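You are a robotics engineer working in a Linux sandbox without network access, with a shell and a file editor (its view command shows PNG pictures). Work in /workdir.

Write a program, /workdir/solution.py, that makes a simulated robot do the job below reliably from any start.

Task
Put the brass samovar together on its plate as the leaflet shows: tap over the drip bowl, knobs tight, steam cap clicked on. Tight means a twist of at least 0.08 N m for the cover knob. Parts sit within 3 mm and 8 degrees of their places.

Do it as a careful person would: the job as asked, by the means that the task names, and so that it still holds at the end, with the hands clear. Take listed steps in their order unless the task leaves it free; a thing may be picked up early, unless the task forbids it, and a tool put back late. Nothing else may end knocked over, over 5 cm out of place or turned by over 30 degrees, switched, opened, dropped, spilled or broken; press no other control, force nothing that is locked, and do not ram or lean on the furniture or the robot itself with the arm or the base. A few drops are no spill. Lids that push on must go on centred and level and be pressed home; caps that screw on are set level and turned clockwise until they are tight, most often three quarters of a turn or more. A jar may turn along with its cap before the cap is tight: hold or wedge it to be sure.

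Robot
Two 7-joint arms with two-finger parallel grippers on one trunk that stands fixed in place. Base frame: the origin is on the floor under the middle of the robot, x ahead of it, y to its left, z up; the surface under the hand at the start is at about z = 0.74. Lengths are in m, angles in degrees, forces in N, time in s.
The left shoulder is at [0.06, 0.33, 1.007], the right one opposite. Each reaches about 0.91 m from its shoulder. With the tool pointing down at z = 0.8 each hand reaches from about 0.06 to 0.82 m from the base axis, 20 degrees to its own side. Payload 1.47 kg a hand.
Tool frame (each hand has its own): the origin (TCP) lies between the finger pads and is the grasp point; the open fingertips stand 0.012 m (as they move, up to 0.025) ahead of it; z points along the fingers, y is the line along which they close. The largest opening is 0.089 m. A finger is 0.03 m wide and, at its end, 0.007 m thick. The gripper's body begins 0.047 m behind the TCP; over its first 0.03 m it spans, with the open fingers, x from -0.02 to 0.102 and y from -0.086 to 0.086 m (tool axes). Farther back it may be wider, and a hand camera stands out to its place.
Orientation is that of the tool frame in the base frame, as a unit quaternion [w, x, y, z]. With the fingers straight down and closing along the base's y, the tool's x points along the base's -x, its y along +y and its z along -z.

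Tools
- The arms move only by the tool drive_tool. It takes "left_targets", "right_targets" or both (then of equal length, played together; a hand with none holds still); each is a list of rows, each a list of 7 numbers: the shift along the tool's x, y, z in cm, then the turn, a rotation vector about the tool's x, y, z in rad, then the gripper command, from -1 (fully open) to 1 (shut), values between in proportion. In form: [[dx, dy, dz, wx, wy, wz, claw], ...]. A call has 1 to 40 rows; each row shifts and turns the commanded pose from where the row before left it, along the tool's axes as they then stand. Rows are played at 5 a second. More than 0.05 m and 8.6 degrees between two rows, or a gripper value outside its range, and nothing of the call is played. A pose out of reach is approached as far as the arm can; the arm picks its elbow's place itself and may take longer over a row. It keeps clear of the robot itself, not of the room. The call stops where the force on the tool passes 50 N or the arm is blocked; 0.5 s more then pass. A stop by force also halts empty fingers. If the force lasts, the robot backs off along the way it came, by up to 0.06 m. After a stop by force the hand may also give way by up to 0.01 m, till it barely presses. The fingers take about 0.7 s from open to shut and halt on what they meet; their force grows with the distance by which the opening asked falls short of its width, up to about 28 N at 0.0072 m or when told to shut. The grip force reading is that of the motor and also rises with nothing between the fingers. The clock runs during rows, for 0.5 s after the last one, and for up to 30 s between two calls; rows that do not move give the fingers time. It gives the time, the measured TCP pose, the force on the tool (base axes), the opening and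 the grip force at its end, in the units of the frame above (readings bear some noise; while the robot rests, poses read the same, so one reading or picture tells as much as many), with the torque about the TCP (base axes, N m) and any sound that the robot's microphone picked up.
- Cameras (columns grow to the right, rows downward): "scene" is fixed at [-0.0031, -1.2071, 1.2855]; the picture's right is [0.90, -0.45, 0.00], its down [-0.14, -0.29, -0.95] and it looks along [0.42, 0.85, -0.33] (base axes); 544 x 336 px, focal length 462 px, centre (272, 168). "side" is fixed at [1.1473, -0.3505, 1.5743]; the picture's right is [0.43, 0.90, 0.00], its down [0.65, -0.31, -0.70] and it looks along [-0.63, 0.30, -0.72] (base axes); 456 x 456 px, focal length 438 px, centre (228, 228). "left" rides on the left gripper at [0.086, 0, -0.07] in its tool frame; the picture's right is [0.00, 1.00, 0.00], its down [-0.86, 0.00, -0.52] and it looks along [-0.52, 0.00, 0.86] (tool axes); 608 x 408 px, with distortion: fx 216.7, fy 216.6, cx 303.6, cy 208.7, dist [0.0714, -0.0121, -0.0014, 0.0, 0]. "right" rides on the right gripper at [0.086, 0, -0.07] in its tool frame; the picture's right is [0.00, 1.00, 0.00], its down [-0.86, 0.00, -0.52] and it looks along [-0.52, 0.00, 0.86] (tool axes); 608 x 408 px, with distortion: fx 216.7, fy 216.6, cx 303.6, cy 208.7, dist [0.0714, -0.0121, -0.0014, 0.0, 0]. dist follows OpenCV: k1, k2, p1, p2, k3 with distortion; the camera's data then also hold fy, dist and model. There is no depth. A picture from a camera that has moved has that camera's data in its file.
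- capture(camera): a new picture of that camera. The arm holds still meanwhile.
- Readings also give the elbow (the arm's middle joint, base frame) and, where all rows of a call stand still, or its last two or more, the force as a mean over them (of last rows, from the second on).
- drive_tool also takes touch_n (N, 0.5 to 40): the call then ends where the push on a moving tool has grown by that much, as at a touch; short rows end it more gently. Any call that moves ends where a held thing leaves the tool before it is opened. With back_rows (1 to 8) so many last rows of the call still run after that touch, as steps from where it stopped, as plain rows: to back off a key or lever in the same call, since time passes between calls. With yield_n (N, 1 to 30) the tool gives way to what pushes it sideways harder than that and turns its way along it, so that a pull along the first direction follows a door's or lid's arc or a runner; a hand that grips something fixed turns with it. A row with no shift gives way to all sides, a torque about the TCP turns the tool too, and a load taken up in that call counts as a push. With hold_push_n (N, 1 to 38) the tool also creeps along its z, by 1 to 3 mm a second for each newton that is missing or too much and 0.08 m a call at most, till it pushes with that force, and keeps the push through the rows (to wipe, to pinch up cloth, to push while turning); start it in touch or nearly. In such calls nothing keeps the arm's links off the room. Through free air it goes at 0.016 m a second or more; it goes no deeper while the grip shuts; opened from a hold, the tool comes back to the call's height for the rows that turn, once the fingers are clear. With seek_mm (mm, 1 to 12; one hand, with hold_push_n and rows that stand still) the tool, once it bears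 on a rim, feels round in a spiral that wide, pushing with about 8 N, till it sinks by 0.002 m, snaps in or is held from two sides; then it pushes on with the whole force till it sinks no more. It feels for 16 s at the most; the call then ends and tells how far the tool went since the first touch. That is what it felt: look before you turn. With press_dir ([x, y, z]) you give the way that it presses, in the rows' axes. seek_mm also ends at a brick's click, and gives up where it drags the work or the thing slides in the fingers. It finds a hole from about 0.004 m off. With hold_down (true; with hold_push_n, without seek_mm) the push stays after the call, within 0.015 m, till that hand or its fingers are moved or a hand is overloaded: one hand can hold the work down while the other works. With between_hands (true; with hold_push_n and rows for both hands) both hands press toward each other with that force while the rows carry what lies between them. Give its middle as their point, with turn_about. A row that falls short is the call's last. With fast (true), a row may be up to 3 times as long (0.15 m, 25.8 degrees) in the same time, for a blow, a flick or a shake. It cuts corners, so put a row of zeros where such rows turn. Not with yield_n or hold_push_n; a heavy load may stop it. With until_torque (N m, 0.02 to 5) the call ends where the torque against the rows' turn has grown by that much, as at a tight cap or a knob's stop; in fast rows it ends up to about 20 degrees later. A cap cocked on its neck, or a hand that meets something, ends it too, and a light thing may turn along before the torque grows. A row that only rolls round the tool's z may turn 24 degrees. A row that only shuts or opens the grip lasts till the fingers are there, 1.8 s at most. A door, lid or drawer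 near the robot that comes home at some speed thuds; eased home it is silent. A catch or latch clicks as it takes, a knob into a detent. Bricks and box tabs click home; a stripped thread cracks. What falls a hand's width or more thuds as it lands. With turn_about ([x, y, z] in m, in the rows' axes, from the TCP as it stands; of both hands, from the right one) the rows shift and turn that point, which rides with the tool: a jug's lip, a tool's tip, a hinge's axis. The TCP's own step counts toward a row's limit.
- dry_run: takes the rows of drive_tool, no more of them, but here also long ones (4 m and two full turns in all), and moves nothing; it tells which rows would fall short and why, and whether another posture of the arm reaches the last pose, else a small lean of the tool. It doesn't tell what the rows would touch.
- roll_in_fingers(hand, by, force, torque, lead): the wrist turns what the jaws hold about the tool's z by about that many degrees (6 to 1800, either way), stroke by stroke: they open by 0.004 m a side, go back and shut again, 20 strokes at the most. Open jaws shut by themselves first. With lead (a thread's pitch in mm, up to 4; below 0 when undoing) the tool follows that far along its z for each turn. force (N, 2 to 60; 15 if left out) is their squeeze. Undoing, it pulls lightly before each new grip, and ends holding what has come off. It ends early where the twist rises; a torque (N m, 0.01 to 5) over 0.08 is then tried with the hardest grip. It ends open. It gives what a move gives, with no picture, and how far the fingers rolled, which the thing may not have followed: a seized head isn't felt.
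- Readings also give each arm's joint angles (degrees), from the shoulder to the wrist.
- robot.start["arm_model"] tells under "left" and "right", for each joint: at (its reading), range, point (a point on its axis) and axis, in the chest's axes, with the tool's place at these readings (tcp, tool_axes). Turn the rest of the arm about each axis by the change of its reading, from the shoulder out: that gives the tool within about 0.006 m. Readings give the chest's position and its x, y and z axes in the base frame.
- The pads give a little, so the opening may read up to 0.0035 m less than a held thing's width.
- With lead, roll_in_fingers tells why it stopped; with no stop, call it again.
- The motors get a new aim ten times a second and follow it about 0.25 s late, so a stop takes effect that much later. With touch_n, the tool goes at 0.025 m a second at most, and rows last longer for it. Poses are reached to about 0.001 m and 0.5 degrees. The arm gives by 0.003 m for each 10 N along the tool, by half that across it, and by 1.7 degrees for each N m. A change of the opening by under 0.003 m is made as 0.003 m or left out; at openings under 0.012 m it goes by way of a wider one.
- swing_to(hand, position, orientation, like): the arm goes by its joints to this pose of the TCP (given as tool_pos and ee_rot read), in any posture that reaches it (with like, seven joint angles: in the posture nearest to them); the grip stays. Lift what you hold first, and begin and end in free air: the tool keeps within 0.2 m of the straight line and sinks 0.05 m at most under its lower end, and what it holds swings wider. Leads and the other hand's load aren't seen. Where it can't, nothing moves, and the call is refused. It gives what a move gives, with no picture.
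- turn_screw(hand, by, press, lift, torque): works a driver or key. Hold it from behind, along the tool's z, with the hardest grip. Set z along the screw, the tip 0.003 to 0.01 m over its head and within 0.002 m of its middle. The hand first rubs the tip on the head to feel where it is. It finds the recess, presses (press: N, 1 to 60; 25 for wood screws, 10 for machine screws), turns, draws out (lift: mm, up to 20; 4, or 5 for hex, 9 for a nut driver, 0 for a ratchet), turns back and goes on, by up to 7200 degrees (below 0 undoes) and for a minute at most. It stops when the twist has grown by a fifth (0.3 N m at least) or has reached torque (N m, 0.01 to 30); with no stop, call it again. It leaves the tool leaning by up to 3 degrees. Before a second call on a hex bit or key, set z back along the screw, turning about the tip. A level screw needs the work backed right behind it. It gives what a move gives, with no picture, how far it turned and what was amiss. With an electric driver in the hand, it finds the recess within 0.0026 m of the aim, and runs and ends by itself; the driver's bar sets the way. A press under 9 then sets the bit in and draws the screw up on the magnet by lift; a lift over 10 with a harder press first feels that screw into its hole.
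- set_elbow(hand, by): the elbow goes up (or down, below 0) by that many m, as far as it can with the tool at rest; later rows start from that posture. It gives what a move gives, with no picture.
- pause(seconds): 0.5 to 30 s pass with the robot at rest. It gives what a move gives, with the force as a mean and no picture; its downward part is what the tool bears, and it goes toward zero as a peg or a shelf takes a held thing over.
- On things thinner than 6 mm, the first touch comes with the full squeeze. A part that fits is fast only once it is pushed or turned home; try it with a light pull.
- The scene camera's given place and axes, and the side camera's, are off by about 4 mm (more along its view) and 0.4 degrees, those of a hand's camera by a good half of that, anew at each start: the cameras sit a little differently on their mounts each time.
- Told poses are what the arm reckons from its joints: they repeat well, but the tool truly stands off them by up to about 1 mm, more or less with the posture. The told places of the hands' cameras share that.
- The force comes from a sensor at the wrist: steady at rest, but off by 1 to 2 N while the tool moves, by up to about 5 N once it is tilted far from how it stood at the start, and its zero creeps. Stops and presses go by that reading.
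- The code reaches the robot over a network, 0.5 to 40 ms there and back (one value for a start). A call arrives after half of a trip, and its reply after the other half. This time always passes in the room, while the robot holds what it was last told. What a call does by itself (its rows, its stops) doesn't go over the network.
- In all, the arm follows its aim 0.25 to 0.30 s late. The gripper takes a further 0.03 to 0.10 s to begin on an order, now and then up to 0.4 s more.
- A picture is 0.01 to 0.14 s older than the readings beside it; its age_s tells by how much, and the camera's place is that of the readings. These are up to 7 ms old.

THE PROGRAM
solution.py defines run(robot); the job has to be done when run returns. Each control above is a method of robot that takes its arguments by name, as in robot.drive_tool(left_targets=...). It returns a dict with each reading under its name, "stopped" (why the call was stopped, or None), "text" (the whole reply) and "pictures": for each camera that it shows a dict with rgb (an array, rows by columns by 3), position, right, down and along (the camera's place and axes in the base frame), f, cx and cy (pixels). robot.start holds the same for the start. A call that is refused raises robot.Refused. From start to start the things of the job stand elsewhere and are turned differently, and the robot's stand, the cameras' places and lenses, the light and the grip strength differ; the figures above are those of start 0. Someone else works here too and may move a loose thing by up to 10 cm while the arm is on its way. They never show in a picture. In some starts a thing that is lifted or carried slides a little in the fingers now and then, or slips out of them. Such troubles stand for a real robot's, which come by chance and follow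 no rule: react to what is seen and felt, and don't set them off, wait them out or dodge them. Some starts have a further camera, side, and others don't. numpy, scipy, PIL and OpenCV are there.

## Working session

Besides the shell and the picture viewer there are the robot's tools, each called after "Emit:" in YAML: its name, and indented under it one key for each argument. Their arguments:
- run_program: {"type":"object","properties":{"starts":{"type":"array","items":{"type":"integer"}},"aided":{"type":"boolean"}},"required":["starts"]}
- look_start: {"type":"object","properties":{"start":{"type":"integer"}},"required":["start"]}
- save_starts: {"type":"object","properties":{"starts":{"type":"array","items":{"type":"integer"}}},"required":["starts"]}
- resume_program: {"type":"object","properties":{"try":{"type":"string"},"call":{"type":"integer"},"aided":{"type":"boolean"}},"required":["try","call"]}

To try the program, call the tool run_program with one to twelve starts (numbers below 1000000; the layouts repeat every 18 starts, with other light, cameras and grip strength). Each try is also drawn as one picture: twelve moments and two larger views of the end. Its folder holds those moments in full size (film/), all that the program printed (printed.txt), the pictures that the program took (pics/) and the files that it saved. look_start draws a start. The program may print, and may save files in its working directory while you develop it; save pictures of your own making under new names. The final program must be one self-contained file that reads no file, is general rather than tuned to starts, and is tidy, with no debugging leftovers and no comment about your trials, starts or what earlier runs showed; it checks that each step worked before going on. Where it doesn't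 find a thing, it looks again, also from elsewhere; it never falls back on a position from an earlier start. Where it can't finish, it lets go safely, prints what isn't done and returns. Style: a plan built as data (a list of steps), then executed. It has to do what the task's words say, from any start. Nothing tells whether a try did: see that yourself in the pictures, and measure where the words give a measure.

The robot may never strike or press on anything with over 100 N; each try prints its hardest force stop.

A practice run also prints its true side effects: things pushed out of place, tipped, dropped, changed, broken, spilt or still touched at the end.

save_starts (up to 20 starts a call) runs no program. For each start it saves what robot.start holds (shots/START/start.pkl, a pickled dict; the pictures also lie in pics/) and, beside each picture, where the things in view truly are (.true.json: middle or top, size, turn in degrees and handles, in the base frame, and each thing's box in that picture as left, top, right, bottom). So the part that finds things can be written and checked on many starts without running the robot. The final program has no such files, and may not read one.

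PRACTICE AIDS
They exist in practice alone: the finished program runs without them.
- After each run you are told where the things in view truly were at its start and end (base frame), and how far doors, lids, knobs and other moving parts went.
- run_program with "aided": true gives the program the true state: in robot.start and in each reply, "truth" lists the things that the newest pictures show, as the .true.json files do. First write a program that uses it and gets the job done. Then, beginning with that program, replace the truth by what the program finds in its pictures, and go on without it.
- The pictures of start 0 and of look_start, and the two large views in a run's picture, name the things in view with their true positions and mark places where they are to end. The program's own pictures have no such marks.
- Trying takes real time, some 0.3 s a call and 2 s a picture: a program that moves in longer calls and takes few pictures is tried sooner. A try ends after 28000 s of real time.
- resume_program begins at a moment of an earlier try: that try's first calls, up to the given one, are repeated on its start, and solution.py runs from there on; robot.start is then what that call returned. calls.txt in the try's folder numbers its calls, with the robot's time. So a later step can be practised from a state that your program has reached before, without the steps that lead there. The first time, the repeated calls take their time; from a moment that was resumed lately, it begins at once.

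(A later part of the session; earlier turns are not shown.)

```bash
cd /workdir/src; cat d_*.py e_*.py f_*.py
```

```text
# ---------------------------------------------------------------- pictures

def sample(image, pixels):
    """Bilinear values of an image at pixel positions (..., 2)."""
    flat = (pixels.reshape(-1, 2) - 0.5).astype(np.float32)
    flat = np.concatenate([flat, np.zeros((1024 - len(flat) % 1024, 2), np.float32)]).reshape(-1, 1024, 2)
    values = cv2.remap(image, flat, None, cv2.INTER_LINEAR, borderMode=cv2.BORDER_REPLICATE)
    return values.reshape(-1, *image.shape[2:])[:pixels.size // 2].reshape(*pixels.shape[:-1], *image.shape[2:])


def fill_hull(mask, pixels, margin):
    hull = cv2.convexHull(pixels.astype(np.int32))
    cv2.fillConvexPoly(mask, hull, 0)
    cv2.polylines(mask, [hull], True, 0, margin)


def in_sight(eye, points, things, balls):
    """Which points neither these things nor these balls (rows of x, y, z, radius) hide from eye."""
    rays, ranges = unit(points - eye), np.linalg.norm(points - eye, axis=1)
    middles = balls[:, :3] - eye
    along = np.clip(rays @ middles.T, 0, ranges[:, None])
    seen = np.all(np.sum(middles ** 2, 1) - 2 * along * (rays @ middles.T) + along ** 2 > balls[:, 3] ** 2, 1)
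    for thing in things:
        along = np.clip(rays @ (thing.middle - eye), 0, ranges)
        near = seen & (np.linalg.norm(eye + rays * along[:, None] - thing.middle, axis=1) < thing.kind.shape.radius)
        if near.any():
            back = inverse(thing.at)
            seen[near] = ~thing.kind.shape.hides(apply(back, points[near]), apply(back, eye))
    return seen


def ramp(value, start, end):
    return np.clip((value - start) / (end - start), 0, 1)


@dataclass
class Camera:
    """What is learnt about a hand's camera: where it sits in the tool frame, and how it shows the board's wood."""
    mount: np.ndarray
    wood: tuple = (210, 180, 150)


class View:
    """A picture with its camera's pose and lens. free masks what the camera's own hand leaves to be seen;
    fingers and balls stand for the other arm."""

    def __init__(self, picture, camera, tool):
        self.rgb = np.ascontiguousarray(picture['rgb'][..., :3])
        self.focal = np.array([picture['f'], picture.get('fy', picture['f'])])
        self.centre = np.array([picture['cx'], picture['cy']])
        self.lens = picture.get('dist', np.zeros(5))
        self.camera, self.tool, self.eye = camera, tool, tool @ camera.mount
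        self.free = np.zeros(self.rgb.shape[:2], np.uint8)
        self.free[3:-3, 3:-3] = 1
        self.fingers, self.balls = [], np.zeros((0, 4))
        self.grains, self.tints = {}, {}

    def tint(self, colour):
        """How much each pixel looks like this colour, from 0 to 100. Steel is whatever stands out in grey."""
        if colour not in self.tints:
            smooth = cv2.GaussianBlur(self.rgb, (0, 0), 0.8)
            tones = np.log((smooth + np.float32(12)) / (np.float32(self.camera.wood) + 12))
            warm, yellow, light = tones[..., 0] - tones[..., 1], tones[..., 1] - tones[..., 2], tones.mean(2)
            around = cv2.resize(cv2.medianBlur(smooth[::4, ::4], 21), self.free.shape[::-1])
            odd = np.log((smooth + np.float32(12)) / (around + np.float32(12)))
            share = {
                'brass': lambda: np.maximum(ramp(yellow, 0.3, 0.7), ramp(odd.mean(2), 0.05, 0.15) * ramp(yellow, -0.1, 0)),
                'copper': lambda: ramp(warm - 0.12 * yellow, 0.25, 0.4),
                'black': lambda: ramp(odd.mean(2), -0.25, -0.7) * ramp(yellow, 0.9, 0.5),
                'blue': lambda: ramp(yellow, -0.22, -0.38),
                'white': lambda: ramp(yellow, -0.03, -0.1) * ramp(warm - 0.2 * light, -0.19, -0.14) * ramp(light, -0.6, -0.3),
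                'steel': lambda: ramp(abs(odd).max(2), 0.1, 0.25) * ramp(yellow, 0.2, 0.05) * ramp(light, -1, -0.6)}[colour]()
            self.tints[colour] = np.uint8(100 * share)
        return self.tints[colour]

    def project(self, points):
        p = (points - self.eye[:3, 3]) @ self.eye[:3, :3]
        depth = np.maximum(p[..., 2], 1e-4)
        x, y = p[..., 0] / depth, p[..., 1] / depth
        k1, k2, p1, p2, k3 = self.lens
        r2 = np.minimum(x * x + y * y, 3.5)
        gain = 1 + r2 * (k1 + r2 * (k2 + r2 * k3))
        u = x * gain + 2 * p1 * x * y + p2 * (r2 + 2 * x * x)
        v = y * gain + 2 * p2 * x * y + p1 * (r2 + 2 * y * y)
        return np.clip(np.stack([u, v], -1) * self.focal + self.centre, -3000, 3000)

    def shows(self, pixels):
        rows, columns = self.free.shape
        return self.free[np.clip(pixels[..., 1], 0, rows - 1).astype(int),
                         np.clip(pixels[..., 0], 0, columns - 1).astype(int)] > 0

    def sees(self, points, things=()):
        """Which points lie in the picture and are not hidden by the arms or by these things."""
        seen = self.shows(self.project(points))
        seen[seen] = in_sight(self.eye[:3, 3], points[seen], (*self.fingers, *things), self.balls)
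        return seen

    def grain(self, blur):
        """The strength and doubled angle of the edges at each pixel, as two numbers of up to 100."""
        if blur not in self.grains:
            smooth = cv2.GaussianBlur(self.rgb.astype(np.float32), (0, 0), 0.7 + 0.3 * blur)
            level = cv2.GaussianBlur(smooth.mean(2), (0, 0), 2) + 30
            across, down = (cv2.Sobel(smooth, -1, k, 1 - k) / (8 * level[..., None]) for k in (1, 0))
            tensor = np.dstack([(across ** 2 - down ** 2).sum(2), (2 * across * down).sum(2)])
            tensor /= np.linalg.norm(tensor, axis=2, keepdims=True) + (0.06 / (1 + 0.3 * blur)) ** 2
            if blur:
                tensor = cv2.GaussianBlur(tensor, (0, 0), 0.7 * blur)
            self.grains[blur] = np.round(100 * tensor).astype(np.int8).reshape(-1, 2).T.copy()
        return self.grains[blur]

    @cached_property
    def bustle(self):
        """How thickly edges lie about each pixel, from 0 to 100."""
        strength = np.hypot(*self.grain(0).astype(np.float32)).reshape(self.free.shape)
        return np.uint8(100 * ramp(cv2.GaussianBlur(strength, (0, 0), 2), 10, 40))

    def agreement(self, pixels, normals, blur):
        """How well the picture's edges at these pixels run across these normals, from -1 to 1."""
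        columns = self.free.shape[1]
        index = pixels[..., 1].astype(np.int32) * columns + pixels[..., 0].astype(np.int32)
        upright, slanted = (plane.take(index, mode='clip') for plane in self.grain(blur))
        a, b = normals.T.astype(np.float32)
        return upright * ((a * a - b * b) / 100) + slanted * (a * b / 50)

    def normals(self, points, ways):
        pixels = self.project(points)
        return pixels, unit(self.project(points + ways * 1e-4) - pixels)[..., ::-1] * [1, -1]

    def pixel_size(self, point):
        return np.linalg.norm(point - self.eye[:3, 3]) / self.focal[0]

    def edge_frames(self, points, ways):
        """Pixels, normals in the picture, and how far each edge moves along its normal per metre."""
        pixels = self.project(points)
        slopes = (self.project(points[:, None] + np.eye(3) * 1e-4) - pixels[:, None]) / 1e-4
        normals = unit(np.einsum('nk,nkj->nj', ways, slopes))[:, ::-1] * [1, -1]
        return pixels, normals, np.einsum('nkj,nj->nk', slopes, normals)

    def edge_peaks(self, pixels, normals, reach):
        """Along each normal, the four strongest steps in colour: their offsets and strengths (0 to 1)."""
        offsets = np.arange(-reach - 1.5, reach + 1.6, 0.5)
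        across = normals[:, ::-1] * [1, -1]
        grid = pixels[:, None] + normals[:, None] * offsets[:, None]
        profile = sum(sample(self.rgb, grid + across[:, None] * k).astype(np.float32) for k in (-1, 0, 1)) / 3
        step = np.linalg.norm(profile[:, 3:] - profile[:, :-3], axis=2)
        level = (profile[:, 3:] + profile[:, :-3]).mean(2) / 2 + 40
        left, mid, right = step[:, :-2], step[:, 1:-1], step[:, 2:]
        contrast = np.where((mid > left) & (mid >= right), mid / level[:, 1:-1], 0)
        place = offsets[1:-4] + 0.75 + 0.25 * (left - right) / np.minimum(left - 2 * mid + right, -1e-3)
        best = np.argsort(-contrast, 1)[:, :4]
        contrast = np.take_along_axis(contrast, best, 1) ** 2
        return np.where(contrast > 0, np.take_along_axis(place, best, 1), 0), contrast / (contrast + 0.15 ** 2)


def mask_hand(view, gap):
    """Mask the fingers, links and palm of the hand that carries the camera."""
    links = hand_balls(gap)[2 * len(FINGER):][:5]
    for side in (view.tool, view.tool @ turn(Z, 180)):
        for solid in PAD.solids:
            fill_hull(view.free, view.project(apply(side @ shift(0, gap / 2, fingertip(gap)), solid.corners)), 4)
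        fill_hull(view.free, view.project(apply(side, (links[:, None, :3] + 0.017 * COMPASS[::8]).reshape(-1, 3))), 4)
    view.free[372:] = 0


def belief(place=0.02, angle=20.0, axes=np.eye(3), lever=(0, 0, 0)):
    """The spread of a pose (m and degrees, along these axes) as a covariance; lever leads from the pivot to its middle."""
    spread, carry = np.zeros((6, 6)), np.eye(6)
    spread[:3, :3] = axes * np.square(place) @ axes.T
    spread[3:, 3:] = axes * np.square(np.radians(angle)) @ axes.T
    carry[:3, 3:] = np.cross(np.eye(3), lever).T
    return carry @ spread @ carry.T


def solve_edges(slopes, offsets, strengths, prior, drift, blur):
    """Robust least squares: the change that moves model edges onto the steps found near them."""
    change = np.zeros(slopes.shape[1])
    for width in (blur, blur, blur * 0.7, blur * 0.5, blur * 0.5):
        miss = offsets - (slopes @ change)[:, None]
        weights = strengths * np.exp(-0.5 * (miss / width) ** 2)
        weights /= np.maximum(weights.sum(1, keepdims=True), 1)
        normal = (slopes.T * weights.sum(1)) @ slopes
        change += np.linalg.solve(normal + prior, slopes.T @ (weights * miss).sum(1) - prior @ (drift + change))
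    miss = offsets - (slopes @ change)[:, None]
    return change, (strengths * np.exp(-0.5 * (miss / 0.8) ** 2)).max(1), normal


MOUNT = pose(np.array([[0, -0.85595, -0.51706], [1, 0, 0], [0, -0.51706, 0.85595]]), (0.0855, 0, -0.07))

# The outline of an open finger as its hand's camera sees it: from, to (mm; y counts from the pad), samples.
FINGER_OUTLINE = [((12, 0, 11.56), (-11, 0, 11.56), 12), ((-14.54, 0, 7), (-14.54, 0, -25), 24),
                  ((15, 2, 11.2), (15, 5, 11.2), 6), ((15, 7.31, 9), (15, 7.31, -3), 12),
                  ((15, 8.3, -8), (15, 8.3, -24), 16)]


def calibrate_mount(pictures):
    """Where a hand's camera truly sits in the tool frame, from the open fingers in its pictures."""
    lines = [(np.linspace(a, b, n) * MM + Y * OPEN / 2) * [1, side, 1] for a, b, n in FINGER_OUTLINE for side in (-1, 1)]
    points = np.concatenate(lines)
    ways = np.concatenate([np.tile(unit(line[-1] - line[0]), (len(line), 1)) for line in lines])
    views = [View(picture, Camera(MOUNT), np.eye(4)) for picture in pictures]
    prior = np.linalg.inv(belief((0.0012, 0.0012, 0.003), 0.15, MOUNT[:3, :3])) * 0.3 * len(views)

    def settle(offset):
        drift = np.r_[MOUNT[:3, :3] @ offset * MM, 0, 0, 0]
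        for reach, blur in ((7, 4), (5, 3), (4, 2), (3, 1.5), (3, 1), (3, 1)):
            rows = []
            for view in views:
                view.eye = shift(drift[:3]) @ spin(drift[3:], MOUNT[:3, 3]) @ MOUNT
                pixels, normals, slopes = view.edge_frames(points, ways)
                offsets, strengths = view.edge_peaks(pixels, normals, reach)
                rows.append((-np.c_[slopes, np.cross(points - view.eye[:3, 3], slopes)], offsets, strengths ** 3))
            change, support, _ = solve_edges(*map(np.concatenate, zip(*rows)), prior, drift, blur)
            drift += change
        return support.mean(), shift(drift[:3]) @ spin(drift[3:], MOUNT[:3, 3]) @ MOUNT

    return max(map(settle, product((-2, 0, 2), (-1.5, 1.5), (-4.5, 0, 4.5))), key=lambda found: found[0])[1]
# ---------------------------------------------------------------- keeping clear

FAR = 0.04


class Setback(Exception):
    """A move or a check did not come out as meant."""


class Refusal(Setback):
    """The robot declined a move."""


class Room:
    """The table, the counter on its left, the robot's mast and the things on the table."""

    def __init__(self):
        self.table = 0.74
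        self.counter = 0.52
        self.things = []
        self.missing = set()

    @property
    def ceiling(self):
        """How high the things whose places are not known may stand, apart from those that were looked for in vain."""
        heights = [min(2 * t.kind.shape.radius + 0.012, 0.16) for t in self.things if t.at is None and t not in self.missing]
        return self.table + max(heights, default=0)

    def known(self, but=None):
        """The things whose places are known, apart from one and from stand-ins of it."""
        return [t for t in self.things if t.at is not None and (but is None or t.name != but.name)]

    def drop(self, thing):
        """How far a thing is from what would bear it; below 0 where it overlaps that."""
        skin = apply(thing.at, thing.kind.skin)[None]
        return self.clearance(skin, np.zeros(skin.shape[1]), [thing])[0]

    def floors(self, place, reach):
        """The heights at which something near this place may rest."""
        around = np.array([(x, y, 0) for x in (-1, 1) for y in (-1, 1)]) * (reach + 0.01) + (*place[:2], self.table + 0.008)
        on_board = self.clearance(around[:, None], np.zeros(1)) < 0
        return sorted({self.table + 0.012 * on for on in on_board})

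    def clearance(self, middles, radii, skip=(), floor=None):
        """For each set of balls (sets, balls, 3), its least distance from anything known, up to FAR."""
        x, y, z = np.moveaxis(middles, -1, 0)
        fixed = np.minimum.reduce([z - (floor or self.table), np.hypot(x, y) - 0.05, np.maximum(self.counter - y, abs(z - 1.04) - 0.22)])
        skipped = {thing.name for thing in skip if thing}
        least = np.minimum((fixed - radii).min(1), FAR)
        low, high = (np.stack([pick(axis, 1) for axis in (x, y, z)], 1) for pick in (np.min, np.max))
        for thing in self.things:
            if thing.at is None or thing.name in skipped:
                continue
            shape = thing.kind.shape
            half = (shape.high - shape.low) / 2
            reach = abs(thing.at[:3, :3]) @ half + FAR + radii.max()
            rows = np.flatnonzero(np.all((high > thing.middle - reach) & (low < thing.middle + reach), 1))
            if len(rows):
                local = apply(inverse(thing.at), middles[rows])
                i, j = np.nonzero(np.maximum.reduce(list((abs(local - shape.middle) - half).T)).T < FAR + radii)
                np.minimum.at(least, rows[i], shape.distance(local[i, j]) - radii[j])
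        return least

    def hand_room(self, tools, gap, skip=()):
        """The hand's clearance at these poses; its fingers may come nearer to things than the rest of it."""
        hand, fingers = hand_balls(round(gap, 3)), 2 * len(FINGER)
< truncated lines 283-307 >
...e)):
    """The thing's edges that this view shows: points and directions in the base frame."""
    points, ways = thing.kind.shape.edges(apply(inverse(thing.at), view.eye[:3, 3]), edge_spacing(thing, view), which)
    points, ways = apply(thing.at, points), ways @ thing.at[:3, :3].T
    keep = np.linalg.norm(np.cross(ways, unit(points - view.eye[:3, 3])), axis=1) > 0.3
    keep[keep] = view.sees(points[keep], [t for t in others if t.name != thing.name])
    return points[keep], ways[keep]


def fit(beliefs, views, others=(), reaches=(6, 4, 3, 2), expected=None):
    """Move the things (the keys of beliefs) so that their edges meet those in the views.
    expected: the pose about which the first one's belief is spread, if not its present one."""
    things = list(beliefs)
    others = [*things, *[t for t in others if t not in beliefs]]
    first_view, first_depth = 6 * len(things), 6 * len(things) + 3 * len(views)
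    depths = [np.linalg.norm(t.middle - v.eye[:3, 3]) * 0.0002 / t.kind.shape.radius for t in things for v in views]
    prior = 3 * np.linalg.inv(block_diag(*beliefs.values(), np.eye(3 * len(views)) * 0.0006 ** 2, np.diag(depths) ** 2))
    drift = np.zeros(len(prior))
    if expected is not None:
        first = things[0]
        drift[:6] = *first.middle - apply(expected, first.kind.shape.middle), *rotation_vector(first.at @ inverse(expected))
    for reach in reaches:
        rows = []
        for (i, thing), (j, view) in product(enumerate(things), enumerate(views)):
            points, ways = seen_edges(thing, view, others)
            if len(points) < 4:
                continue
            ray, depth = unit(thing.middle - view.eye[:3, 3]), first_depth + i * len(views) + j
            own = slice(first_view + 3 * j, first_view + 3 * j + 3)
            pixels, normals, slopes = view.edge_frames(points + drift[own] + ray * drift[depth], ways)
            block = np.zeros((len(points), len(prior)))
            block[:, 6 * i:6 * i + 6] = np.c_[slopes, np.cross(points - thing.middle, slopes)]
            block[:, own], block[:, depth] = slopes, slopes @ ray
            rows.append((block, *view.edge_peaks(pixels, normals, reach)))
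        if not rows:
            return
        change = solve_edges(*map(np.concatenate, zip(*rows)), prior, drift, reach / 2)[0]
        drift += change
        for i, thing in enumerate(things):
            thing.at = shift(change[6 * i:6 * i + 3]) @ spin(change[6 * i + 3:6 * i + 6], thing.middle) @ thing.at


def evidence(thing, views, others=(), which=slice(None)):
    """How much of the thing's edges the views bear out, and how much of them they should show (in metres)."""
    back, borne, due = inverse(thing.at), 0, 0
    for view in views:
        points, ways = seen_edges(thing, view, others, which)
        weights = thing.kind.shape.boldness(apply(back, points), ways @ thing.at[:3, :3], apply(back, view.eye[:3, 3]))
        weights *= edge_spacing(thing, view)
        borne, due = borne + view.agreement(*view.normals(points, ways), 0) @ weights, due + weights.sum()
    return borne, due


def likeness(thing, views, others=()):
    """How well the views bear the thing out where it is taken to be: about 0.6 if it is there, 0.1 if not."""
    borne, due = evidence(thing, views, others)
    return borne / max(due, thing.kind.shape.radius * np.clip(4 * len(views), 4, 12))


def borne_out(thing, views, others):
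    """The share of the thing's edges that the views bear out, with the benefit of the doubt where they show little."""
    borne, due = evidence(thing, views, others)
    return (borne + 0.3 * thing.kind.shape.radius) / (due + 0.6 * thing.kind.shape.radius)


def spin_about_axis(thing, views, others, scope=180):
    """Turn a thing with a round body about its axis to where its other solids show best."""
    def gain(at):
        borne, due = evidence(Thing(thing.name, thing.kind, at), views, others, slice(thing.kind.body, None))
        return borne - 0.15 * due

    for angles in (range(-scope, scope + 1, 4), range(-2, 3)):
        thing.at = max((thing.at @ turn(Z, angle) for angle in angles), key=gain)


def track(thing, spread, views, others):
    """Find a thing again that may have moved by about this much; its likeness."""
    rng, expected = np.random.default_rng(2), thing.at
    draws = rng.normal(0, 1, (1500, 6)) * rng.uniform(0.2, 1.8, (1500, 1))
    moves = draws @ np.linalg.cholesky(spread).T
    poses = np.tile(np.eye(4), (len(moves), 1, 1))
    poses[:, :3, :3] = Rotation.from_rotvec(moves[:, 3:]).as_matrix()
    poses[:, :3, 3] = moves[:, :3] + thing.middle - poses[:, :3, :3] @ thing.middle
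    scores = np.zeros(len(moves))
    for view in views:
        points, ways = seen_edges(thing, view, others)
        some = slice(None, None, len(points) // 120 + 1)
        pixels = view.project(apply_each(poses, points[some]))
        scores += view.agreement(pixels, view.normals(points[some], ways[some])[1], 2).sum(1)
    found = distinct(list(zip(scores, poses @ expected)), thing.kind, 3, 0.004)
    trials = [Thing(thing.name, thing.kind, at) for at in (expected, *[at for _, at in found])]
    for trial in trials:
        fit({trial: spread}, views, others, (6, 4, 2), expected)
    thing.at = max(trials, key=lambda trial: likeness(trial, views, others) + 0.03 * (trial is trials[0])).at
    if thing.kind.body:
        spin_about_axis(thing, views, others, 12)
    return likeness(thing, views, others)


def best_views(views, point, count, others=()):
    """The nearest views that show this point."""
    showing = [v for v in views if v.sees(point + 0.008 * np.r_[np.eye(3), -np.eye(3)], others).mean() > 0.6]
    return sorted(showing, key=lambda v: v.pixel_size(point) * (2 - unit(point - v.eye[:3, 3]) @ v.eye[:3, 2]))[:count]


def scan(kind, views, spot, floors, reach, step=None, rests=None):
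    """Poses of a thing near a spot, on these floors and in each of its rests, by how well its outline shows."""
    rests, step = kind.rests if rests is None else rests, step or max(0.002, kind.shape.radius / 12)
    lifts = -apply_each(rests, kind.skin - kind.shape.middle)[..., 2].min(1)
    line = np.arange(-round(reach / step), round(reach / step) + 1) * step
    offsets = np.array([(x, y, z - floors[0]) for x in line for y in line for z in floors if np.hypot(x, y) < reach + step / 2])
    middles = np.c_[np.tile(spot[:2], (len(rests), 1)), floors[0] + lifts]
    total, count = np.zeros((len(rests), len(offsets))), np.full((len(rests), len(offsets)), 25.0)
    for view in views:
        centre = middles.mean(0)
        blur = int(np.clip(round(0.6 * step / view.pixel_size(centre)), 1, 4))
        moves = (view.project(centre + offsets) - view.project(centre)).astype(np.float32)
        numbers = np.argmax(np.einsum('nji,nj->ni', rests[:, :3, :3], view.eye[:3, 3] - middles) @ COMPASS.T, 1)
        for k, number in enumerate(numbers):
            points, ways = kind.outline(number)
            R = rests[k, :3, :3]
            pixels, normals = view.normals((points - kind.shape.middle) @ R.T + middles[k], ways @ R.T)
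            shown = view.shows(pixels)
            total[k] += view.agreement(pixels[shown].astype(np.float32) + moves[:, None], normals[shown], blur).sum(1)
            count[k] += shown.sum()
    scores = total / count
    best = scores.argmax(1)
    return sorted(((scores[k, b], shift(middles[k] + offsets[b]) @ rests[k] @ shift(-kind.shape.middle))
                   for k, b in enumerate(best)), key=lambda found: -found[0])


def coverage(thing, views, others=()):
    """How well the thing's silhouette coincides with what shows its colours nearby, from 0 to 1."""
    shape, back = thing.kind.shape, inverse(thing.at)
    grid = np.array([(a, b, 0) for a in range(-12, 13) for b in range(-12, 13) if a * a + b * b < 150]) * shape.radius / 8
    others = [t for t in others if t.kind.cue != 'wood']
    both, either, whole = 0, 0, [20]
    for view in views:
        eye = view.eye[:3, 3]
        points = apply(align(Z, thing.middle - eye), grid) + thing.middle
        points += unit(points - eye) * shape.radius
        inside, seen = shape.hides(apply(back, points), apply(back, eye)), view.sees(points, others)
        whole.append(inside.sum())
        points, inside = points[seen], inside[seen]
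        colours = {solid.colour for solid in shape.solids}
        tint = np.max([sample(view.tint(colour), view.project(points)) for colour in colours], 0) / 100
        both, either = both + tint[inside].sum(), either + inside.sum() + tint[~inside].sum()
    return both / max(either, max(whole) * np.clip(0.7 * len(views), 1, 2.5))


def cue_maps(kind, views, points, others):
    """At each of these places (..., 3), how much of the kind's cue the views agree to see, apart from known things."""
    total, weight = np.zeros(points.shape[:-1]), np.full(points.shape[:-1], 5.0)
    for view in views:
        cue, free = view.tint(kind.cue) / np.float32(100), view.free.copy()
        if kind.shape.radius < 0.055:
            cue = (0.4 + 0.6 * cue) * view.bustle / 100
        for thing in others:
            for solid in thing.kind.shape.solids[thing.kind.cue == 'wood':]:
                fill_hull(free, view.project(apply(thing.at, solid.corners)), 4)
        pixels = view.project(points)
        share = sample(free, pixels) * np.linalg.norm(points - view.eye[:3, 3], axis=-1) ** -3
        total, weight = total + share * np.sqrt(sample(cue, pixels) + 0.01), weight + share
    return (total / weight) ** 2


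def spots(kind, views, low, high, others, count):
    """The likeliest places for a thing of this kind between two corners."""
    step = max(0.002, kind.shape.radius / 10)
    own = np.concatenate([solid.corners for solid in kind.shape.solids if solid.colour == kind.cue])
    heights = {round(apply(rest, own)[:, 2].mean() - apply(rest, kind.skin)[:, 2].min(), 2) for rest in kind.rests}
    axes = np.arange(low[0], high[0], step), np.arange(low[1], high[1], step), np.array([*heights]) + (low[2] + high[2]) / 2
    points = np.stack(np.meshgrid(*axes, indexing='ij'), -1)
    seen, size = cue_maps(kind, views, points, others), np.ptp(own, axis=0)[:2].mean() / step / 3.5 * np.array([1, 1, 0])
    strength = (ndimage.gaussian_filter(seen, size) - 0.5 * ndimage.gaussian_filter(seen, 2.5 * size)).max(2)
    found, places = [], points[:, :, 0]
    while len(found) < count and strength.max() > 0.04:
        found.append(places[np.unravel_index(strength.argmax(), strength.shape)])
        strength[np.linalg.norm(places - found[-1], axis=2) < max(0.013, 0.8 * kind.shape.radius)] = 0
    return found


def squared_up(thing):
    """The thing's pose set exactly upright or on its side where it nearly is, and whether that was so."""
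    axis = thing.at[:3, 2]
    if axis[2] > 0.995:
        return align(axis, Z, thing.middle) @ thing.at, True
    if abs(axis[2]) < 0.1 and not thing.kind.turns:
        return align(axis, axis * (1, 1, 0), thing.middle) @ thing.at, True
    return thing.at, False


def refine(thing, views, room):
    """Fit a loose thing to the views, at first freely and then as it rests on what is below it."""
    others = room.known(thing)
    fit({thing: belief(0.01, 15)}, views, others)
    thing.at, square = squared_up(thing)
    drop = room.drop(thing)
    resting = abs(drop) < 0.004 + 0.1 * thing.kind.shape.radius
    ray = unit(thing.middle - views[0].eye[:3, 3]) if len(views) == 1 else -Z
    thing.at = shift(ray / max(-ray[2], 0.4) * drop * resting) @ thing.at
    fit({thing: belief((0.003, 0.003, 0.0003 if resting else 0.003), (0.5, 0.5, 5) if square and resting else 4)},
        views, others, (3, 2, 2))


def merit(thing, views, room, close=False):
    """How sure it is that a loose thing lies just there: over 0.5 if so. In close views its edges may be enough."""
    others = room.known(thing)
    edges, misfit = likeness(thing, views, others), max(abs(room.drop(thing)) - 0.003, 0)
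    return max(0.7 * edges + 0.5 * coverage(thing, views, others), close * (edges - 0.05)) - min(30 * misfit, 0.3)


def distinct(found, kind, count, apart=None):
    """The best few of these pairs of score and pose that differ from each other."""
    reach = kind.shape.radius
    marks = kind.shape.middle + reach * np.array([Z, -Z, X * (kind.turns == 1)])
    chosen = []
    for score, at in sorted(found, key=lambda pair: -pair[0]):
        if all(np.linalg.norm(apply(at - other, marks), axis=1).max() > (apart or 0.7 * reach) for _, other in chosen):
            chosen.append((score, at))
        if len(chosen) == count:
            break
    return chosen


def identify(thing, views, places, room, reach):
    """The merit of the best pose for a loose thing near one of these places, and that pose."""
    kind, others, found = thing.kind.core, room.known(thing), []
    for place in places:
        found += distinct(scan(kind, best_views(views, place, 4, others), place, room.floors(place, reach), reach), kind, 5)
    trials = [(score, Thing(thing.name, kind, at)) for score, at in distinct(found, kind, 14)]
    found = [(score + merit(trial, best_views(views, trial.middle, 3), room) / 2, trial.at) for score, trial in trials]
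    trials = [Thing(thing.name, kind, at) for _, at in distinct(found, kind, 3 if kind.shape.radius > 0.033 else 5)]
    merits = []
    for trial in trials:
        refine(trial, best_views(views, trial.middle, 5, others), room)
        merits.append(merit(trial, best_views(views, trial.middle, 5), room))
    best = Thing(thing.name, thing.kind, trials[np.argmax(merits)].at)
    if thing.kind.body:
        seeing = best_views(views, best.middle, 5, others)
        spin_about_axis(best, seeing[:3], others)
        refine(best, seeing, room)
    return max(merits), best.at


def search(thing, views, room, low, high):
    """The best pose for a loose thing between two corners, and its merit."""
    radius = thing.kind.core.shape.radius
    places = spots(thing.kind.core, views, low, high, room.known(thing), 5 if radius > 0.055 else 18)
    return identify(thing, views, places, room, max(0.012, 0.8 * radius)) if places else (0, None)


def search_fixture(thing, views, low, high, yaws, others=()):
    """Find a thing that stands upright at a known height between two corners; its likeness."""
    kind, found = thing.kind, []
    rests = np.array([turn(Z, yaw) for yaw in yaws])
    for x, y in product(*[np.arange(a + 0.025, b + 0.025, 0.05) for a, b in zip(low[:2], high[:2])]):
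        found += scan(kind, views, np.array([x, y]), [low[2]], 0.036, 0.006, rests)[:1]
    trials = [Thing(thing.name, kind, at) for _, at in sorted(found, key=lambda pair: -pair[0])[:4]]
    for trial in trials:
        fit({trial: belief((0.01, 0.01, 0.0003), (0.05, 0.05, 4))}, views, others, (8, 6, 4, 3, 2))
    thing.at = max(trials, key=lambda trial: likeness(trial, views, others)).at
    return likeness(thing, views, others)
```

```bash
cd /workdir/src; cat g_*.py i_*.py j_*.py
```

```text
# ---------------------------------------------------------------- moving one arm

JOINT_EFFORT = np.array([2, 2, 2, 2, 2, 2, 1]) / 400


class Link:
    """The robot and its latest readings."""

    def __init__(self, robot):
        self.robot = robot
        self.readings = robot.start
        self.sounds = []

    def call(self, control, **arguments):
        try:
            self.readings = getattr(self.robot, control)(**arguments)
        except self.robot.Refused as refusal:
            raise Refusal(f'{control} was refused: {refusal}') from None
        self.sounds.append(self.readings.get('heard') or '')
        return self.readings


class Arm:
    """One arm with its hand and camera, and the thing that it holds (load)."""

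    def __init__(self, link, room, side):
        self.link, self.room, self.side = link, room, side
        start = link.readings
        self.chain = Chain(start['arm_model'][side], pose(np.transpose(start['chest axes']), start['chest position']))
        self.shoulder = self.chain.points[1]
        self.outward = np.sign(self.shoulder[1])
        self.other = None
        self.rng = np.random.default_rng(1)
        self.claw = -1.0
        self.load = self.in_hand = self.held_at = None
        self.camera = Camera(MOUNT)
        self.aim, self.trail = self.tool, []
        self.rest = min(self.chain.solve((shift(0.28, 0.36 * self.outward, 1.14) @ turn(X, 180))[None], 8)[0], key=self.chain.strain)

    def reading(self, name):
        return np.array(self.link.readings[f'{self.side}_{name}'], float)

    @property
    def tool(self):
        return pose(Rotation.from_quat(self.reading('ee_rot'), scalar_first=True).as_matrix(), self.reading('tool_pos'))

    @property
    def joints(self):
        return self.reading('joint angles')

    @property
    def gap(self):
        return round(float(self.reading('finger_gap')), 3)

    # ---- what it takes up room with

    def hand_and_load(self):
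        hand = hand_balls(self.gap)
        if self.load is None:
            return hand
        skin = apply(self.in_hand, self.load.kind.skin)
        return np.r_[hand, np.c_[skin, np.zeros(len(skin))]]

    def body(self, joints=None):
        """All its balls in the base frame."""
        tools, limbs = self.chain.limbs((self.joints if joints is None else joints)[None])
        hand = self.hand_and_load()
        return np.r_[self.column(), np.c_[limbs[0], Chain.LIMB_RADII], np.c_[apply(tools[0], hand[:, :3]), hand[:, 3]]]

    def column(self):
        return np.array([(*self.shoulder - Z * drop, 0.08) for drop in (0.08, 0.16, 0.24)])

    def limb_clearance(self, joints, others, skip=()):
        """How far the arm's links keep from the room, and they and the hand's bulk from the robot itself."""
        tools, limbs = self.chain.limbs(joints)
        hand = apply_each(tools, HAND_BULK[:, :3])
        own = np.linalg.norm(hand[:, :, None] - limbs[:, None, :10], axis=-1) - HAND_BULK[:, 3:] - Chain.LIMB_RADII[:10]
        middles, radii = np.concatenate([limbs, hand], 1), np.r_[Chain.LIMB_RADII, HAND_BULK[:, 3]]
        return np.minimum.reduce([self.room.clearance(limbs[:, 3:], radii[3:13], [self.load, *skip]), own.min((1, 2)),
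                                  ball_clearance(middles[:, 9:], radii[9:], self.column()),
                                  ball_clearance(limbs, radii[:13], others)])

    def clearance(self, joints):
        """The least distance of the whole arm and its load from the room, itself and the other arm."""
        hand, others = self.hand_and_load(), self.other.body()
        middles = apply_each(self.chain.forward(joints)[0], hand[:, :3])
        return np.minimum.reduce([self.limb_clearance(joints, others), ball_clearance(middles, hand[:, 3], others),
                                  self.room.clearance(middles, hand[:, 3], [self.load], self.room.ceiling)])

    # ---- long moves, by the joints

    def waypoints(self, ends, count):
        """Postures that a way between two postures may lead over: mostly higher and nearer to the shoulder."""
        tools = self.chain.forward(ends)[0]
        home, back = unit((self.shoulder - tools[:, :3, 3]) * (1, 1, 0)), -tools[:, :3, 2]
        raised, rng = [], self.rng
        for start, bend in ((Z, home), (back, Z), (unit(Y * self.outward + Z), home)):
            joints = ends
            for length in (0.04, 0.09, 0.15, 0.22, 0.3):
                targets = tools.copy()
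                targets[:, :3, 3] += length * (start + 2 * length * bend)
                joints, good = self.chain.follow(joints, targets)
                raised += list(joints[good])
        raised += [end - np.eye(7)[1] * back for end in ends for back in (15, 35)]
        mixed = ends[0] + rng.uniform(0, 1, (count, 1)) * (ends[1] - ends[0])
        mixed += rng.uniform(0, 0.7, (count, 1)) * (Chain.EASY - mixed) * (0, 1, 1, 1, 1, 1, 0)
        mixed += rng.normal(0, 14, (count, 7)) - np.eye(7)[1] * rng.uniform(0, 40, (count, 1))
        found = np.clip(np.r_[raised + self.trail[-6:] * (count < 20), mixed], self.chain.low + 10, self.chain.high - 10)
        return found[self.clearance(found) > 0.025]

    def stretch(self, a, b):
        """Postures on the straight way from a to b, close enough for nothing to slip between them."""
        return np.linspace(a, b, int(abs(b - a) @ (0.7, 0.7, 0.5, 0.5, 0.3, 0.3, 0.15) / 1.1) + 3)

    def route(self, goal, counts):
        """The corners of a free way to the goal posture, or None."""
        nodes = np.array([self.joints, goal])
        wanted = self.clearance(nodes)
        wanted = np.minimum(wanted - 0.3 * abs(wanted), 0.022)
        tilts = self.load_tilts(nodes)
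        free = {}

        def passable(i, j):
            if (i, j) not in free:
                way = self.stretch(nodes[i], nodes[j])
                tips = self.chain.forward(way)[0]
                need = np.minimum(0.022, (wanted + 0.1 * distance(tips[:, None], ends)).min(1))
                free[i, j] = self.load_tilts(way).max() < tilts.max() + 25 and all(
                    np.all(self.clearance(way[part]) > need[part] - 1e-3) for part in (slice(1, None, 4), slice(None)))
            return free[i, j]

        ends = self.chain.forward(nodes)[0]
        for count in counts:
            if count:
                nodes = np.r_[nodes, self.waypoints(nodes[:2], count)]
            lengths = cdist(nodes, nodes, 'euclidean', w=(2, 2, 1, 1, 0.5, 0.5, 0.25)) + 40
            for _ in range(4 * count + 1):
                tolls = 6 * np.bincount([end for leg, good in free.items() if not good for end in leg], minlength=len(nodes))
                costs = lengths + tolls + tolls[:, None]
                for leg, good in free.items():
                    costs[leg] = lengths[leg] * good
                before = dijkstra(costs, indices=0, return_predecessors=True)[1]
                if before[1] < 0:
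                    break
                way = [1]
                while way[0]:
                    way.insert(0, before[way[0]])
                if all(passable(i, j) for i, j in zip(way, way[1:])):
                    return nodes[way[1:]]
        return None

    def load_tilts(self, joints):
        """How far a big load leans in these postures."""
        if self.load is None or self.load.kind.shape.radius < 0.045:
            return np.zeros(len(joints))
        return np.degrees(np.arccos(np.clip((self.chain.forward(joints)[0] @ self.in_hand)[:, 2, 2], -1, 1)))

    def swing(self, goal, splits=3):
        """Go straight in joint space, in legs that bend and sag little and that the robot accepts."""
        if abs(goal - self.joints).max() < 1:
            return
        way = np.linspace(self.joints, goal, 21)
        tools = self.chain.forward(way)[0]
        places = tools[:, :3, 3]
        bend = np.linalg.norm(places - np.linspace(places[0], places[-1], 21), axis=1).max()
        reply = None
        if not splits or bend < 0.15 and places[:, 2].min() > places[[0, -1], 2].min() - 0.035:
            orientation = Rotation.from_matrix(tools[-1, :3, :3]).as_quat(scalar_first=True)
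            with suppress(Refusal):
                reply = self.link.call('swing_to', hand=self.side, position=places[-1].tolist(),
                                       orientation=orientation.tolist(), like=goal.tolist())
        if reply is None:
            if not splits:
                raise Refusal(f'the {self.side} arm would not swing that way')
            self.swing(way[10], splits - 1)
            self.swing(goal, splits - 1)
            return
        self.aim = self.tool if reply['stopped'] else tools[-1]
        self.carry()
        if reply['stopped']:
            raise Setback(f"the {self.side} arm was stopped: {reply['stopped']}")

    def reach_any(self, joints, costs, margin=0.025):
        """Travel to the cheapest of these postures that keeps clear and has a free way to it; its number, or None."""
        order = np.argsort(costs + self.chain.strain(joints) + self.effort(joints))
        failed = []
        for batch in np.array_split(order, len(order) // 60 + 1):
            for number in batch[self.clearance(joints[batch]) > margin] if len(batch) else ():
                if any(abs(joints[number] - other).max() < 25 for other in failed):
                    continue
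                corners = self.route(joints[number], (0, 12, 40) if len(joints) > 5 else (0, 12, 30, 60, 90))
                if corners is not None:
                    with suppress(Refusal):
                        for corner in corners:
                            self.trail.append(self.joints)
                            self.swing(corner)
                        return number
                failed.append(joints[number])
                if len(failed) == 6:
                    return None
        return None

    def retire(self):
        return abs(self.joints - self.rest).max() < 2 or self.reach_any(self.rest[None], np.zeros(1), 0.01) is not None

    def effort(self, joints):
        return abs(joints - self.joints) @ JOINT_EFFORT

    # ---- short moves, along straight lines

    def drive(self, poses, **options):
        """Lead the tool through these poses; why it was stopped, if it was."""
        for first in range(0, len(poses), 40):
            way = np.r_[[self.aim], poses[first:first + 40]]
            steps = inverse(way[:-1]) @ way[1:]
            rows = np.c_[100 * steps[:, :3, 3], rotation_vector(steps), np.full(len(steps), self.claw)].tolist()
            stopped = self.link.call('drive_tool', **{f'{self.side}_targets': rows}, **options)['stopped']
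            self.aim = self.tool if stopped else way[-1]
            self.carry()
            if stopped:
                return stopped
        return None

    def line(self, start, end, step):
        return between(start, end, int(max(distance(start, end) / step, angle_between(start, end) / 6)) + 1)

    def glide(self, target, step=0.015, **options):
        return self.drive(self.line(self.aim, target, step), **options)

    def move(self, target, step=0.015):
        """Glide to a target through what should be free air."""
        if self.glide(target, step) or distance(self.tool, target) > 0.004:
            self.aim = self.tool
            raise Setback(f'the {self.side} hand did not get where it was sent')

    def unload(self):
        """Stop pressing down."""
        self.glide(shift(Z * (self.tool - self.aim)[2, 3]) @ self.aim)

    def postures(self, tools):
        """The postures in which the arm would pass through these tool poses, as far as it can."""
        joints, found = self.joints[None], []
        for tool in tools:
            joints, good = self.chain.follow(joints, tool[None])
            if not good[0]:
                break
            found.append(joints[0])
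        return np.reshape(found, (-1, 7))

    def set_gap(self, gap):
        """Drive the fingers to this opening; 0 grips."""
        self.claw = float(np.clip(1 - 2 * gap / OPEN, -1, 1))
        self.drive(self.aim[None])

    def grip(self, width):
        """Shut the fingers on something this wide."""
        before = self.gap
        self.set_gap(0)
        if abs(self.gap + 0.0005 - width) > min(0.004, width * 0.7):
            self.set_gap(before)
            raise Setback(f'the {self.side} fingers did not meet what they were to hold')

    def carry(self):
        """Keep track of the load, and of its loss."""
        thing = self.load
        if thing is not None:
            thing.at = self.tool @ self.in_hand
            if self.gap < max(self.held_at - 0.012, self.held_at / 3):
                self.load = None
                thing.lose()
                raise Setback(f'the {thing.name} slipped out of the fingers')

    # ---- its camera

    def picture(self):
        return self.link.robot.capture(camera=self.side)['pictures'][self.side]

    def fingers(self):
        pad = shift(0, self.gap / 2, fingertip(self.gap))
        return [Thing('finger', KINDS['pad'], self.tool @ turn(Z, angle) @ pad) for angle in (0, 180)]

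    def bulk(self):
        """Its balls without those of the fingers and the load."""
        body = self.body()
        return body[body[:, 3] > 0.005]

    def view(self, picture=None):
        view = View(picture or self.picture(), self.camera, self.tool)
        mask_hand(view, self.gap)
        view.fingers, view.balls = self.other.fingers(), self.other.bulk()
        return view

    def aimed(self, eye, target, up):
        """The tool pose that puts the camera at eye, with target a little above the picture's middle."""
        along = unit(np.subtract(target, eye))
        return frame(-np.asarray(up), along, eye) @ turn(X, -15) @ inverse(self.camera.mount)

    def look_at(self, points, reach, elevations, unlike=(), through=()):
        """A view of these points from about this far, from another side than the eyes in unlike; None if there is none."""
        middle = points.mean(0)
        things = [t for t in self.room.known() if t not in through] + self.other.fingers()
        bulk, targets, costs = self.other.bulk(), [], []
        for elevation, azimuth in product(elevations, range(0, 360, 20)):
            way = apply(turn(Z, azimuth) @ turn(Y, -elevation), X)
            shown = in_sight(middle + reach * way, points, things, bulk).mean()
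            alike = max([abs(way @ unit(eye[:3, 3] - middle)) for eye in unlike], default=0)
            if shown > 0.25 and alike < 0.88:
                for roll, farther in product(range(0, 360, 60), (1, 1.35, 1.8)):
                    targets.append(self.aimed(middle + farther * reach * way, middle, apply(turn(way, roll), Z)))
                    costs.append(10 * (1 - shown) + 6 * alike ** 2 + 4 * (farther - 1) + abs(elevation - elevations[0]) / 25)
        best = np.argsort(costs)[:700]
        if not len(best):
            return None
        joints, which = self.chain.solve(np.array(targets)[best], 2)
        return self.view() if self.reach_any(joints, np.array(costs)[best][which]) is not None else None
# ---------------------------------------------------------------- knowing where things are

# The parts in the order in which they are looked for: the big ones first.
LOOSE = ('tank', 'pot', 'tube', 'cover', 'foot', 'bowl', 'crown', 'lid', 'handle', 'handle', 'lever', 'knob', 'knob', 'cap')

# Where the cameras go for the survey, from the board's middle: eye x, target x, y to the arm's side, height.
SURVEY = ((-0.13, -0.09, 0.37, 0.3), (-0.13, -0.09, 0.12, 0.3), (-0.02, 0.07, 0.12, 0.3), (0.04, 0.22, 0.12, 0.34),
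          (0.04, 0.22, 0.37, 0.34), (-0.02, 0.07, 0.37, 0.3))


class Bench:
    """Both arms, the room, and the means to find things in it."""

    def __init__(self, robot):
        self.link, self.room = Link(robot), Room()
        self.arms = left, right = [Arm(self.link, self.room, side) for side in ('left', 'right')]
        left.other, right.other = right, left
        self.board, self.leaflet, self.plate = (Thing(name, KINDS[name]) for name in ('board', 'leaflet', 'plate'))
        self.loose = [Thing(f'{name} {LOOSE[:k].count(name) + 1}', KINDS[name]) for k, name in enumerate(LOOSE)]
        self.room.things = [self.board, self.leaflet, self.plate, *self.loose]

    def point(self, arm, eye, target):
        """Bring the arm's camera to eye, looking at target; whether that could be done."""
        rolls = np.array([0, 10, -10, 25, -25, 50, -50])
        joints, which = arm.chain.solve(np.array([arm.aimed(eye, target, apply(turn(Z, roll), X)) for roll in rolls]), 10)
        return arm.reach_any(joints, abs(rolls[which]) / 10) is not None

    def park(self, arm):
        """Bring an arm to its rest; the other one goes first if it is in the way and has nothing to do."""
        if not arm.retire() and not (arm.other.claw < 1 and arm.other.retire() and arm.retire()):
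            raise Setback(f'no free way for the {arm.side} arm to its rest')

    def find_plate(self, views):
        plate = Thing('plate', self.plate.kind)
        if search_fixture(plate, views, (0.36, -0.22, self.room.table + 0.012), (0.8, 0.26), (-8, 0, 8), self.room.known(plate)) < 0.3:
            raise Setback('the plate was not found')
        self.plate.at = plate.at

    def set_up(self):
        """Raise the arms, calibrate their cameras, and find the plate, the board and the leaflet."""
        views = []
        for arm in self.arms[::-1]:
            pictures = [self.link.robot.start['pictures'][arm.side]]
            if self.point(arm, (0.36, 0.3 * arm.outward, 1.2), (0.55, 0.2 * arm.outward, 0.75)):
                pictures.append(arm.picture())
            arm.camera.mount = calibrate_mount(pictures)
            views += [arm.view(picture) for picture in pictures[1:]]
        self.find_plate(views)
        self.board.at = self.plate.at @ shift(-0.05, 0, 0)
        fit({self.board: belief((0.005, 0.005, 0.0003), (0.02, 0.02, 1))}, views, (), (8, 5, 3, 2))
        middle = self.board.at[:3, 3]
        self.room.counter = middle[1] + 0.61
        for view in views:
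            wood = apply(self.board.at, np.array(list(product(np.linspace(-0.16, 0.16, 12), np.linspace(-0.4, 0.4, 30), [0]))))
            view.camera.wood = np.median(sample(view.rgb, view.project(wood[view.sees(wood)])), 0)
        search_fixture(self.leaflet, views, middle + (0.24, -0.35, -0.012), middle + (0.42, -0.16, 0), range(-15, 16, 5))
        return views

    def sweep(self, raised=0):
        """Views of the whole work place; the arms end at rest."""
        views, middle = [], self.board.at[:3, 3]
        for arm in self.arms[::-1]:
            for eye, target, side, height in SURVEY:
                y = side * arm.outward
                if self.point(arm, middle + (eye, y - raised * arm.outward, height + raised), middle + (target, y, 0)):
                    views.append(arm.view())
            self.park(arm)
        return views

    def bounds(self):
        return self.board.at[:3, 3] + (-0.26, -0.58, -0.012), self.board.at[:3, 3] + (0.42, 0.57, 0)

    def nearer_arm(self, place):
        return min(self.arms, key=lambda arm: np.linalg.norm(arm.shoulder - place))

    def look(self, arm, points, reach, elevations, unlike=(), through=()):
        """A view of these points by this arm's camera, else by the other one's, while the other arm rests."""
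        for arm in (arm, arm.other):
            self.park(arm.other)
            view = arm.look_at(points, reach, elevations, [view.eye for view in unlike], through)
            if view is not None:
                return [view]
        return []

    def look_around(self, place):
        """Views of the surface round a place from three sides."""
        points, views = np.array([*place[:2], self.room.table + 0.02]) + 0.1 * COMPASS[::7] * (1, 1, 0), []
        for _ in range(3):
            views += self.look(self.nearer_arm(place), points, 0.28, (58, 45, 75), views)
        return views

    def appraise(self, thing, views):
        return merit(thing, views, self.room, close=True)

    def examine(self, thing, arm=None):
        """Look closely at a loose thing and fit it anew: whether it is there, and the views."""
        views, radius = [], thing.kind.core.shape.radius
        for needed in (0.65, 0.55, 0.45):
            views += self.look(arm or self.nearer_arm(thing.middle), thing.marks(), 0.13 + 1.2 * thing.kind.shape.radius,
                               (50, 35, 65, 80), views, [thing])
            if not views:
                break
            refine(thing, views, self.room)
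            sure = self.appraise(thing, views)
            if sure < 0.65:
                rival = Thing(thing.name, thing.kind, identify(thing, views, [thing.middle], self.room, 0.012 + radius / 2)[1])
                thing.at = self.way_round(rival, thing.at) if self.appraise(rival, views) > sure else thing.at
                sure = self.appraise(thing, views)
            if sure > needed:
                return True, views
            if sure < needed - 0.4 + 0.1 * len(views) ** 2:
                break
        return False, views

    def way_round(self, thing, before):
        """The thing's pose; the tube, whose ends look alike, keeps as its top the end that was or is up or outermost."""
        if thing.kind.name != 'tube':
            return thing.at
        top = 3 * Z + (unit(thing.middle - self.board.middle) if before is None else before[:3, 2])
        return thing.at if thing.at[:3, 2] @ top > 0 else thing.at @ turn(X, 180, thing.kind.shape.middle)

    def hunt(self, thing, views, low, high):
        """Examine the likeliest places for a lost thing; the close views that bear it out, or None."""
        views = list(views)
        for _ in range(3):
            sure, thing.at = search(thing, views, self.room, low, high)
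            if sure < 0.25:
                break
            thing.at = self.way_round(thing, thing.last)
            there, close = self.examine(thing)
            if there:
                return close
            views += close
        thing.at = None
        return None

    def find(self, thing):
        """Look for a lost thing near where it was last, then everywhere; close views of it."""
        low, high = self.bounds()
        close = None
        if thing.last is not None:
            place, reach = apply(thing.last, thing.kind.shape.middle), np.array([0.17, 0.17, 1])
            close = self.hunt(thing, self.look_around(place), np.maximum(low, place - reach), np.minimum(high, place + reach))
        for raised in (0, 0.07):
            close = close or self.hunt(thing, self.sweep(raised), low, high)
        if not close:
            self.room.missing.add(thing)
            raise Setback(f'the {thing.name} was not found')
        self.room.missing.discard(thing)
        return close

    def survey(self):
        """Find all the parts."""
        views = self.set_up() + self.sweep()
        for thing in self.loose:
            sure, thing.at = search(thing, views, self.room, *self.bounds())
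            thing.at = self.way_round(thing, None) if sure > 0.55 else None
        for thing in self.loose:
            if thing.at is None:
                self.hunt(thing, views, *self.bounds())
# ---------------------------------------------------------------- the plan

@dataclass(eq=False)
class Seat:
    """Where a part goes. at: its pose on the base. In millimetres: depth, how far it sinks in; lift, from how high
    it comes; short, how far above the seat it is let go; proud, how far above it stays until pressed or turned.
    push: the force (N) with which it may be helped in; guide: what it has to go over, if not the base."""
    part: str
    base: str
    at: np.ndarray
    depth: float
    lift: float
    short: float = 0
    proud: float = 0
    push: float = 0
    guide: str = None


SEATS = {
    'foot': Seat('foot', 'plate', placed(0, 0, 3.6), 4.5, 20, push=8),
    'drip bowl': Seat('bowl', 'plate', placed(-110, 0, 3.6), 4.5, 20, push=6),
    'tank': Seat('tank', 'foot', placed(0, 0, 38), 12, 28, push=5),
    'tap lever': Seat('lever', 'tank', placed(-89, 0, 40.5), 18, 32, short=5),
    'left handle': Seat('handle', 'tank', placed(0, 65.5, 88.4) @ turn(Z, 90), 17.6, 32),
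    'right handle': Seat('handle', 'tank', placed(0, -65.5, 88.4) @ turn(Z, -90), 17.6, 32),
    'fire tube': Seat('tube', 'tank', placed(0, 0, 22), 11.5, 118, push=6),
    'cover': Seat('cover', 'tank', placed(0, 0, 120), 5, 54, push=6, guide='fire tube'),
    'steam cap': Seat('cap', 'cover', placed(-43.3, 0, 10.6), 6.7, 20, proud=1.6),
    'left knob': Seat('knob', 'cover', placed(0, 46.5, 9.4), 11, 24, proud=4.9),
    'right knob': Seat('knob', 'cover', placed(0, -46.5, 9.4), 11, 24, proud=4.9),
    'crown': Seat('crown', 'fire tube', placed(0, 0, 128), 12, 26, push=6),
    'teapot': Seat('pot', 'crown', placed(0, 0, 26), 10, 24, push=5),
    'teapot top': Seat('lid', 'teapot', placed(0, 0, 61), 7, 20, push=4)}

# Each step is a method of the Fitter and its arguments.
PLAN = [('survey',), ('clear',),
        ('put', 'foot'), ('put', 'drip bowl'),
        ('put', 'tank'),
        ('put', 'tap lever'), ('put', 'left handle'), ('put', 'right handle'),
        ('put', 'fire tube'),
        ('put', 'cover'),
        ('put', 'steam cap'), ('click', 'steam cap'),
        ('put', 'left knob'), ('put', 'right knob'), ('tighten', 'left knob'), ('tighten', 'right knob'),
        ('put', 'crown'),
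        ('put', 'teapot'),
        ('put', 'teapot top'),
        ('inspect',)]

TRIES = 6
PITCH = 0.8 * MM
TURNS = 8
TIGHT = 0.08
```

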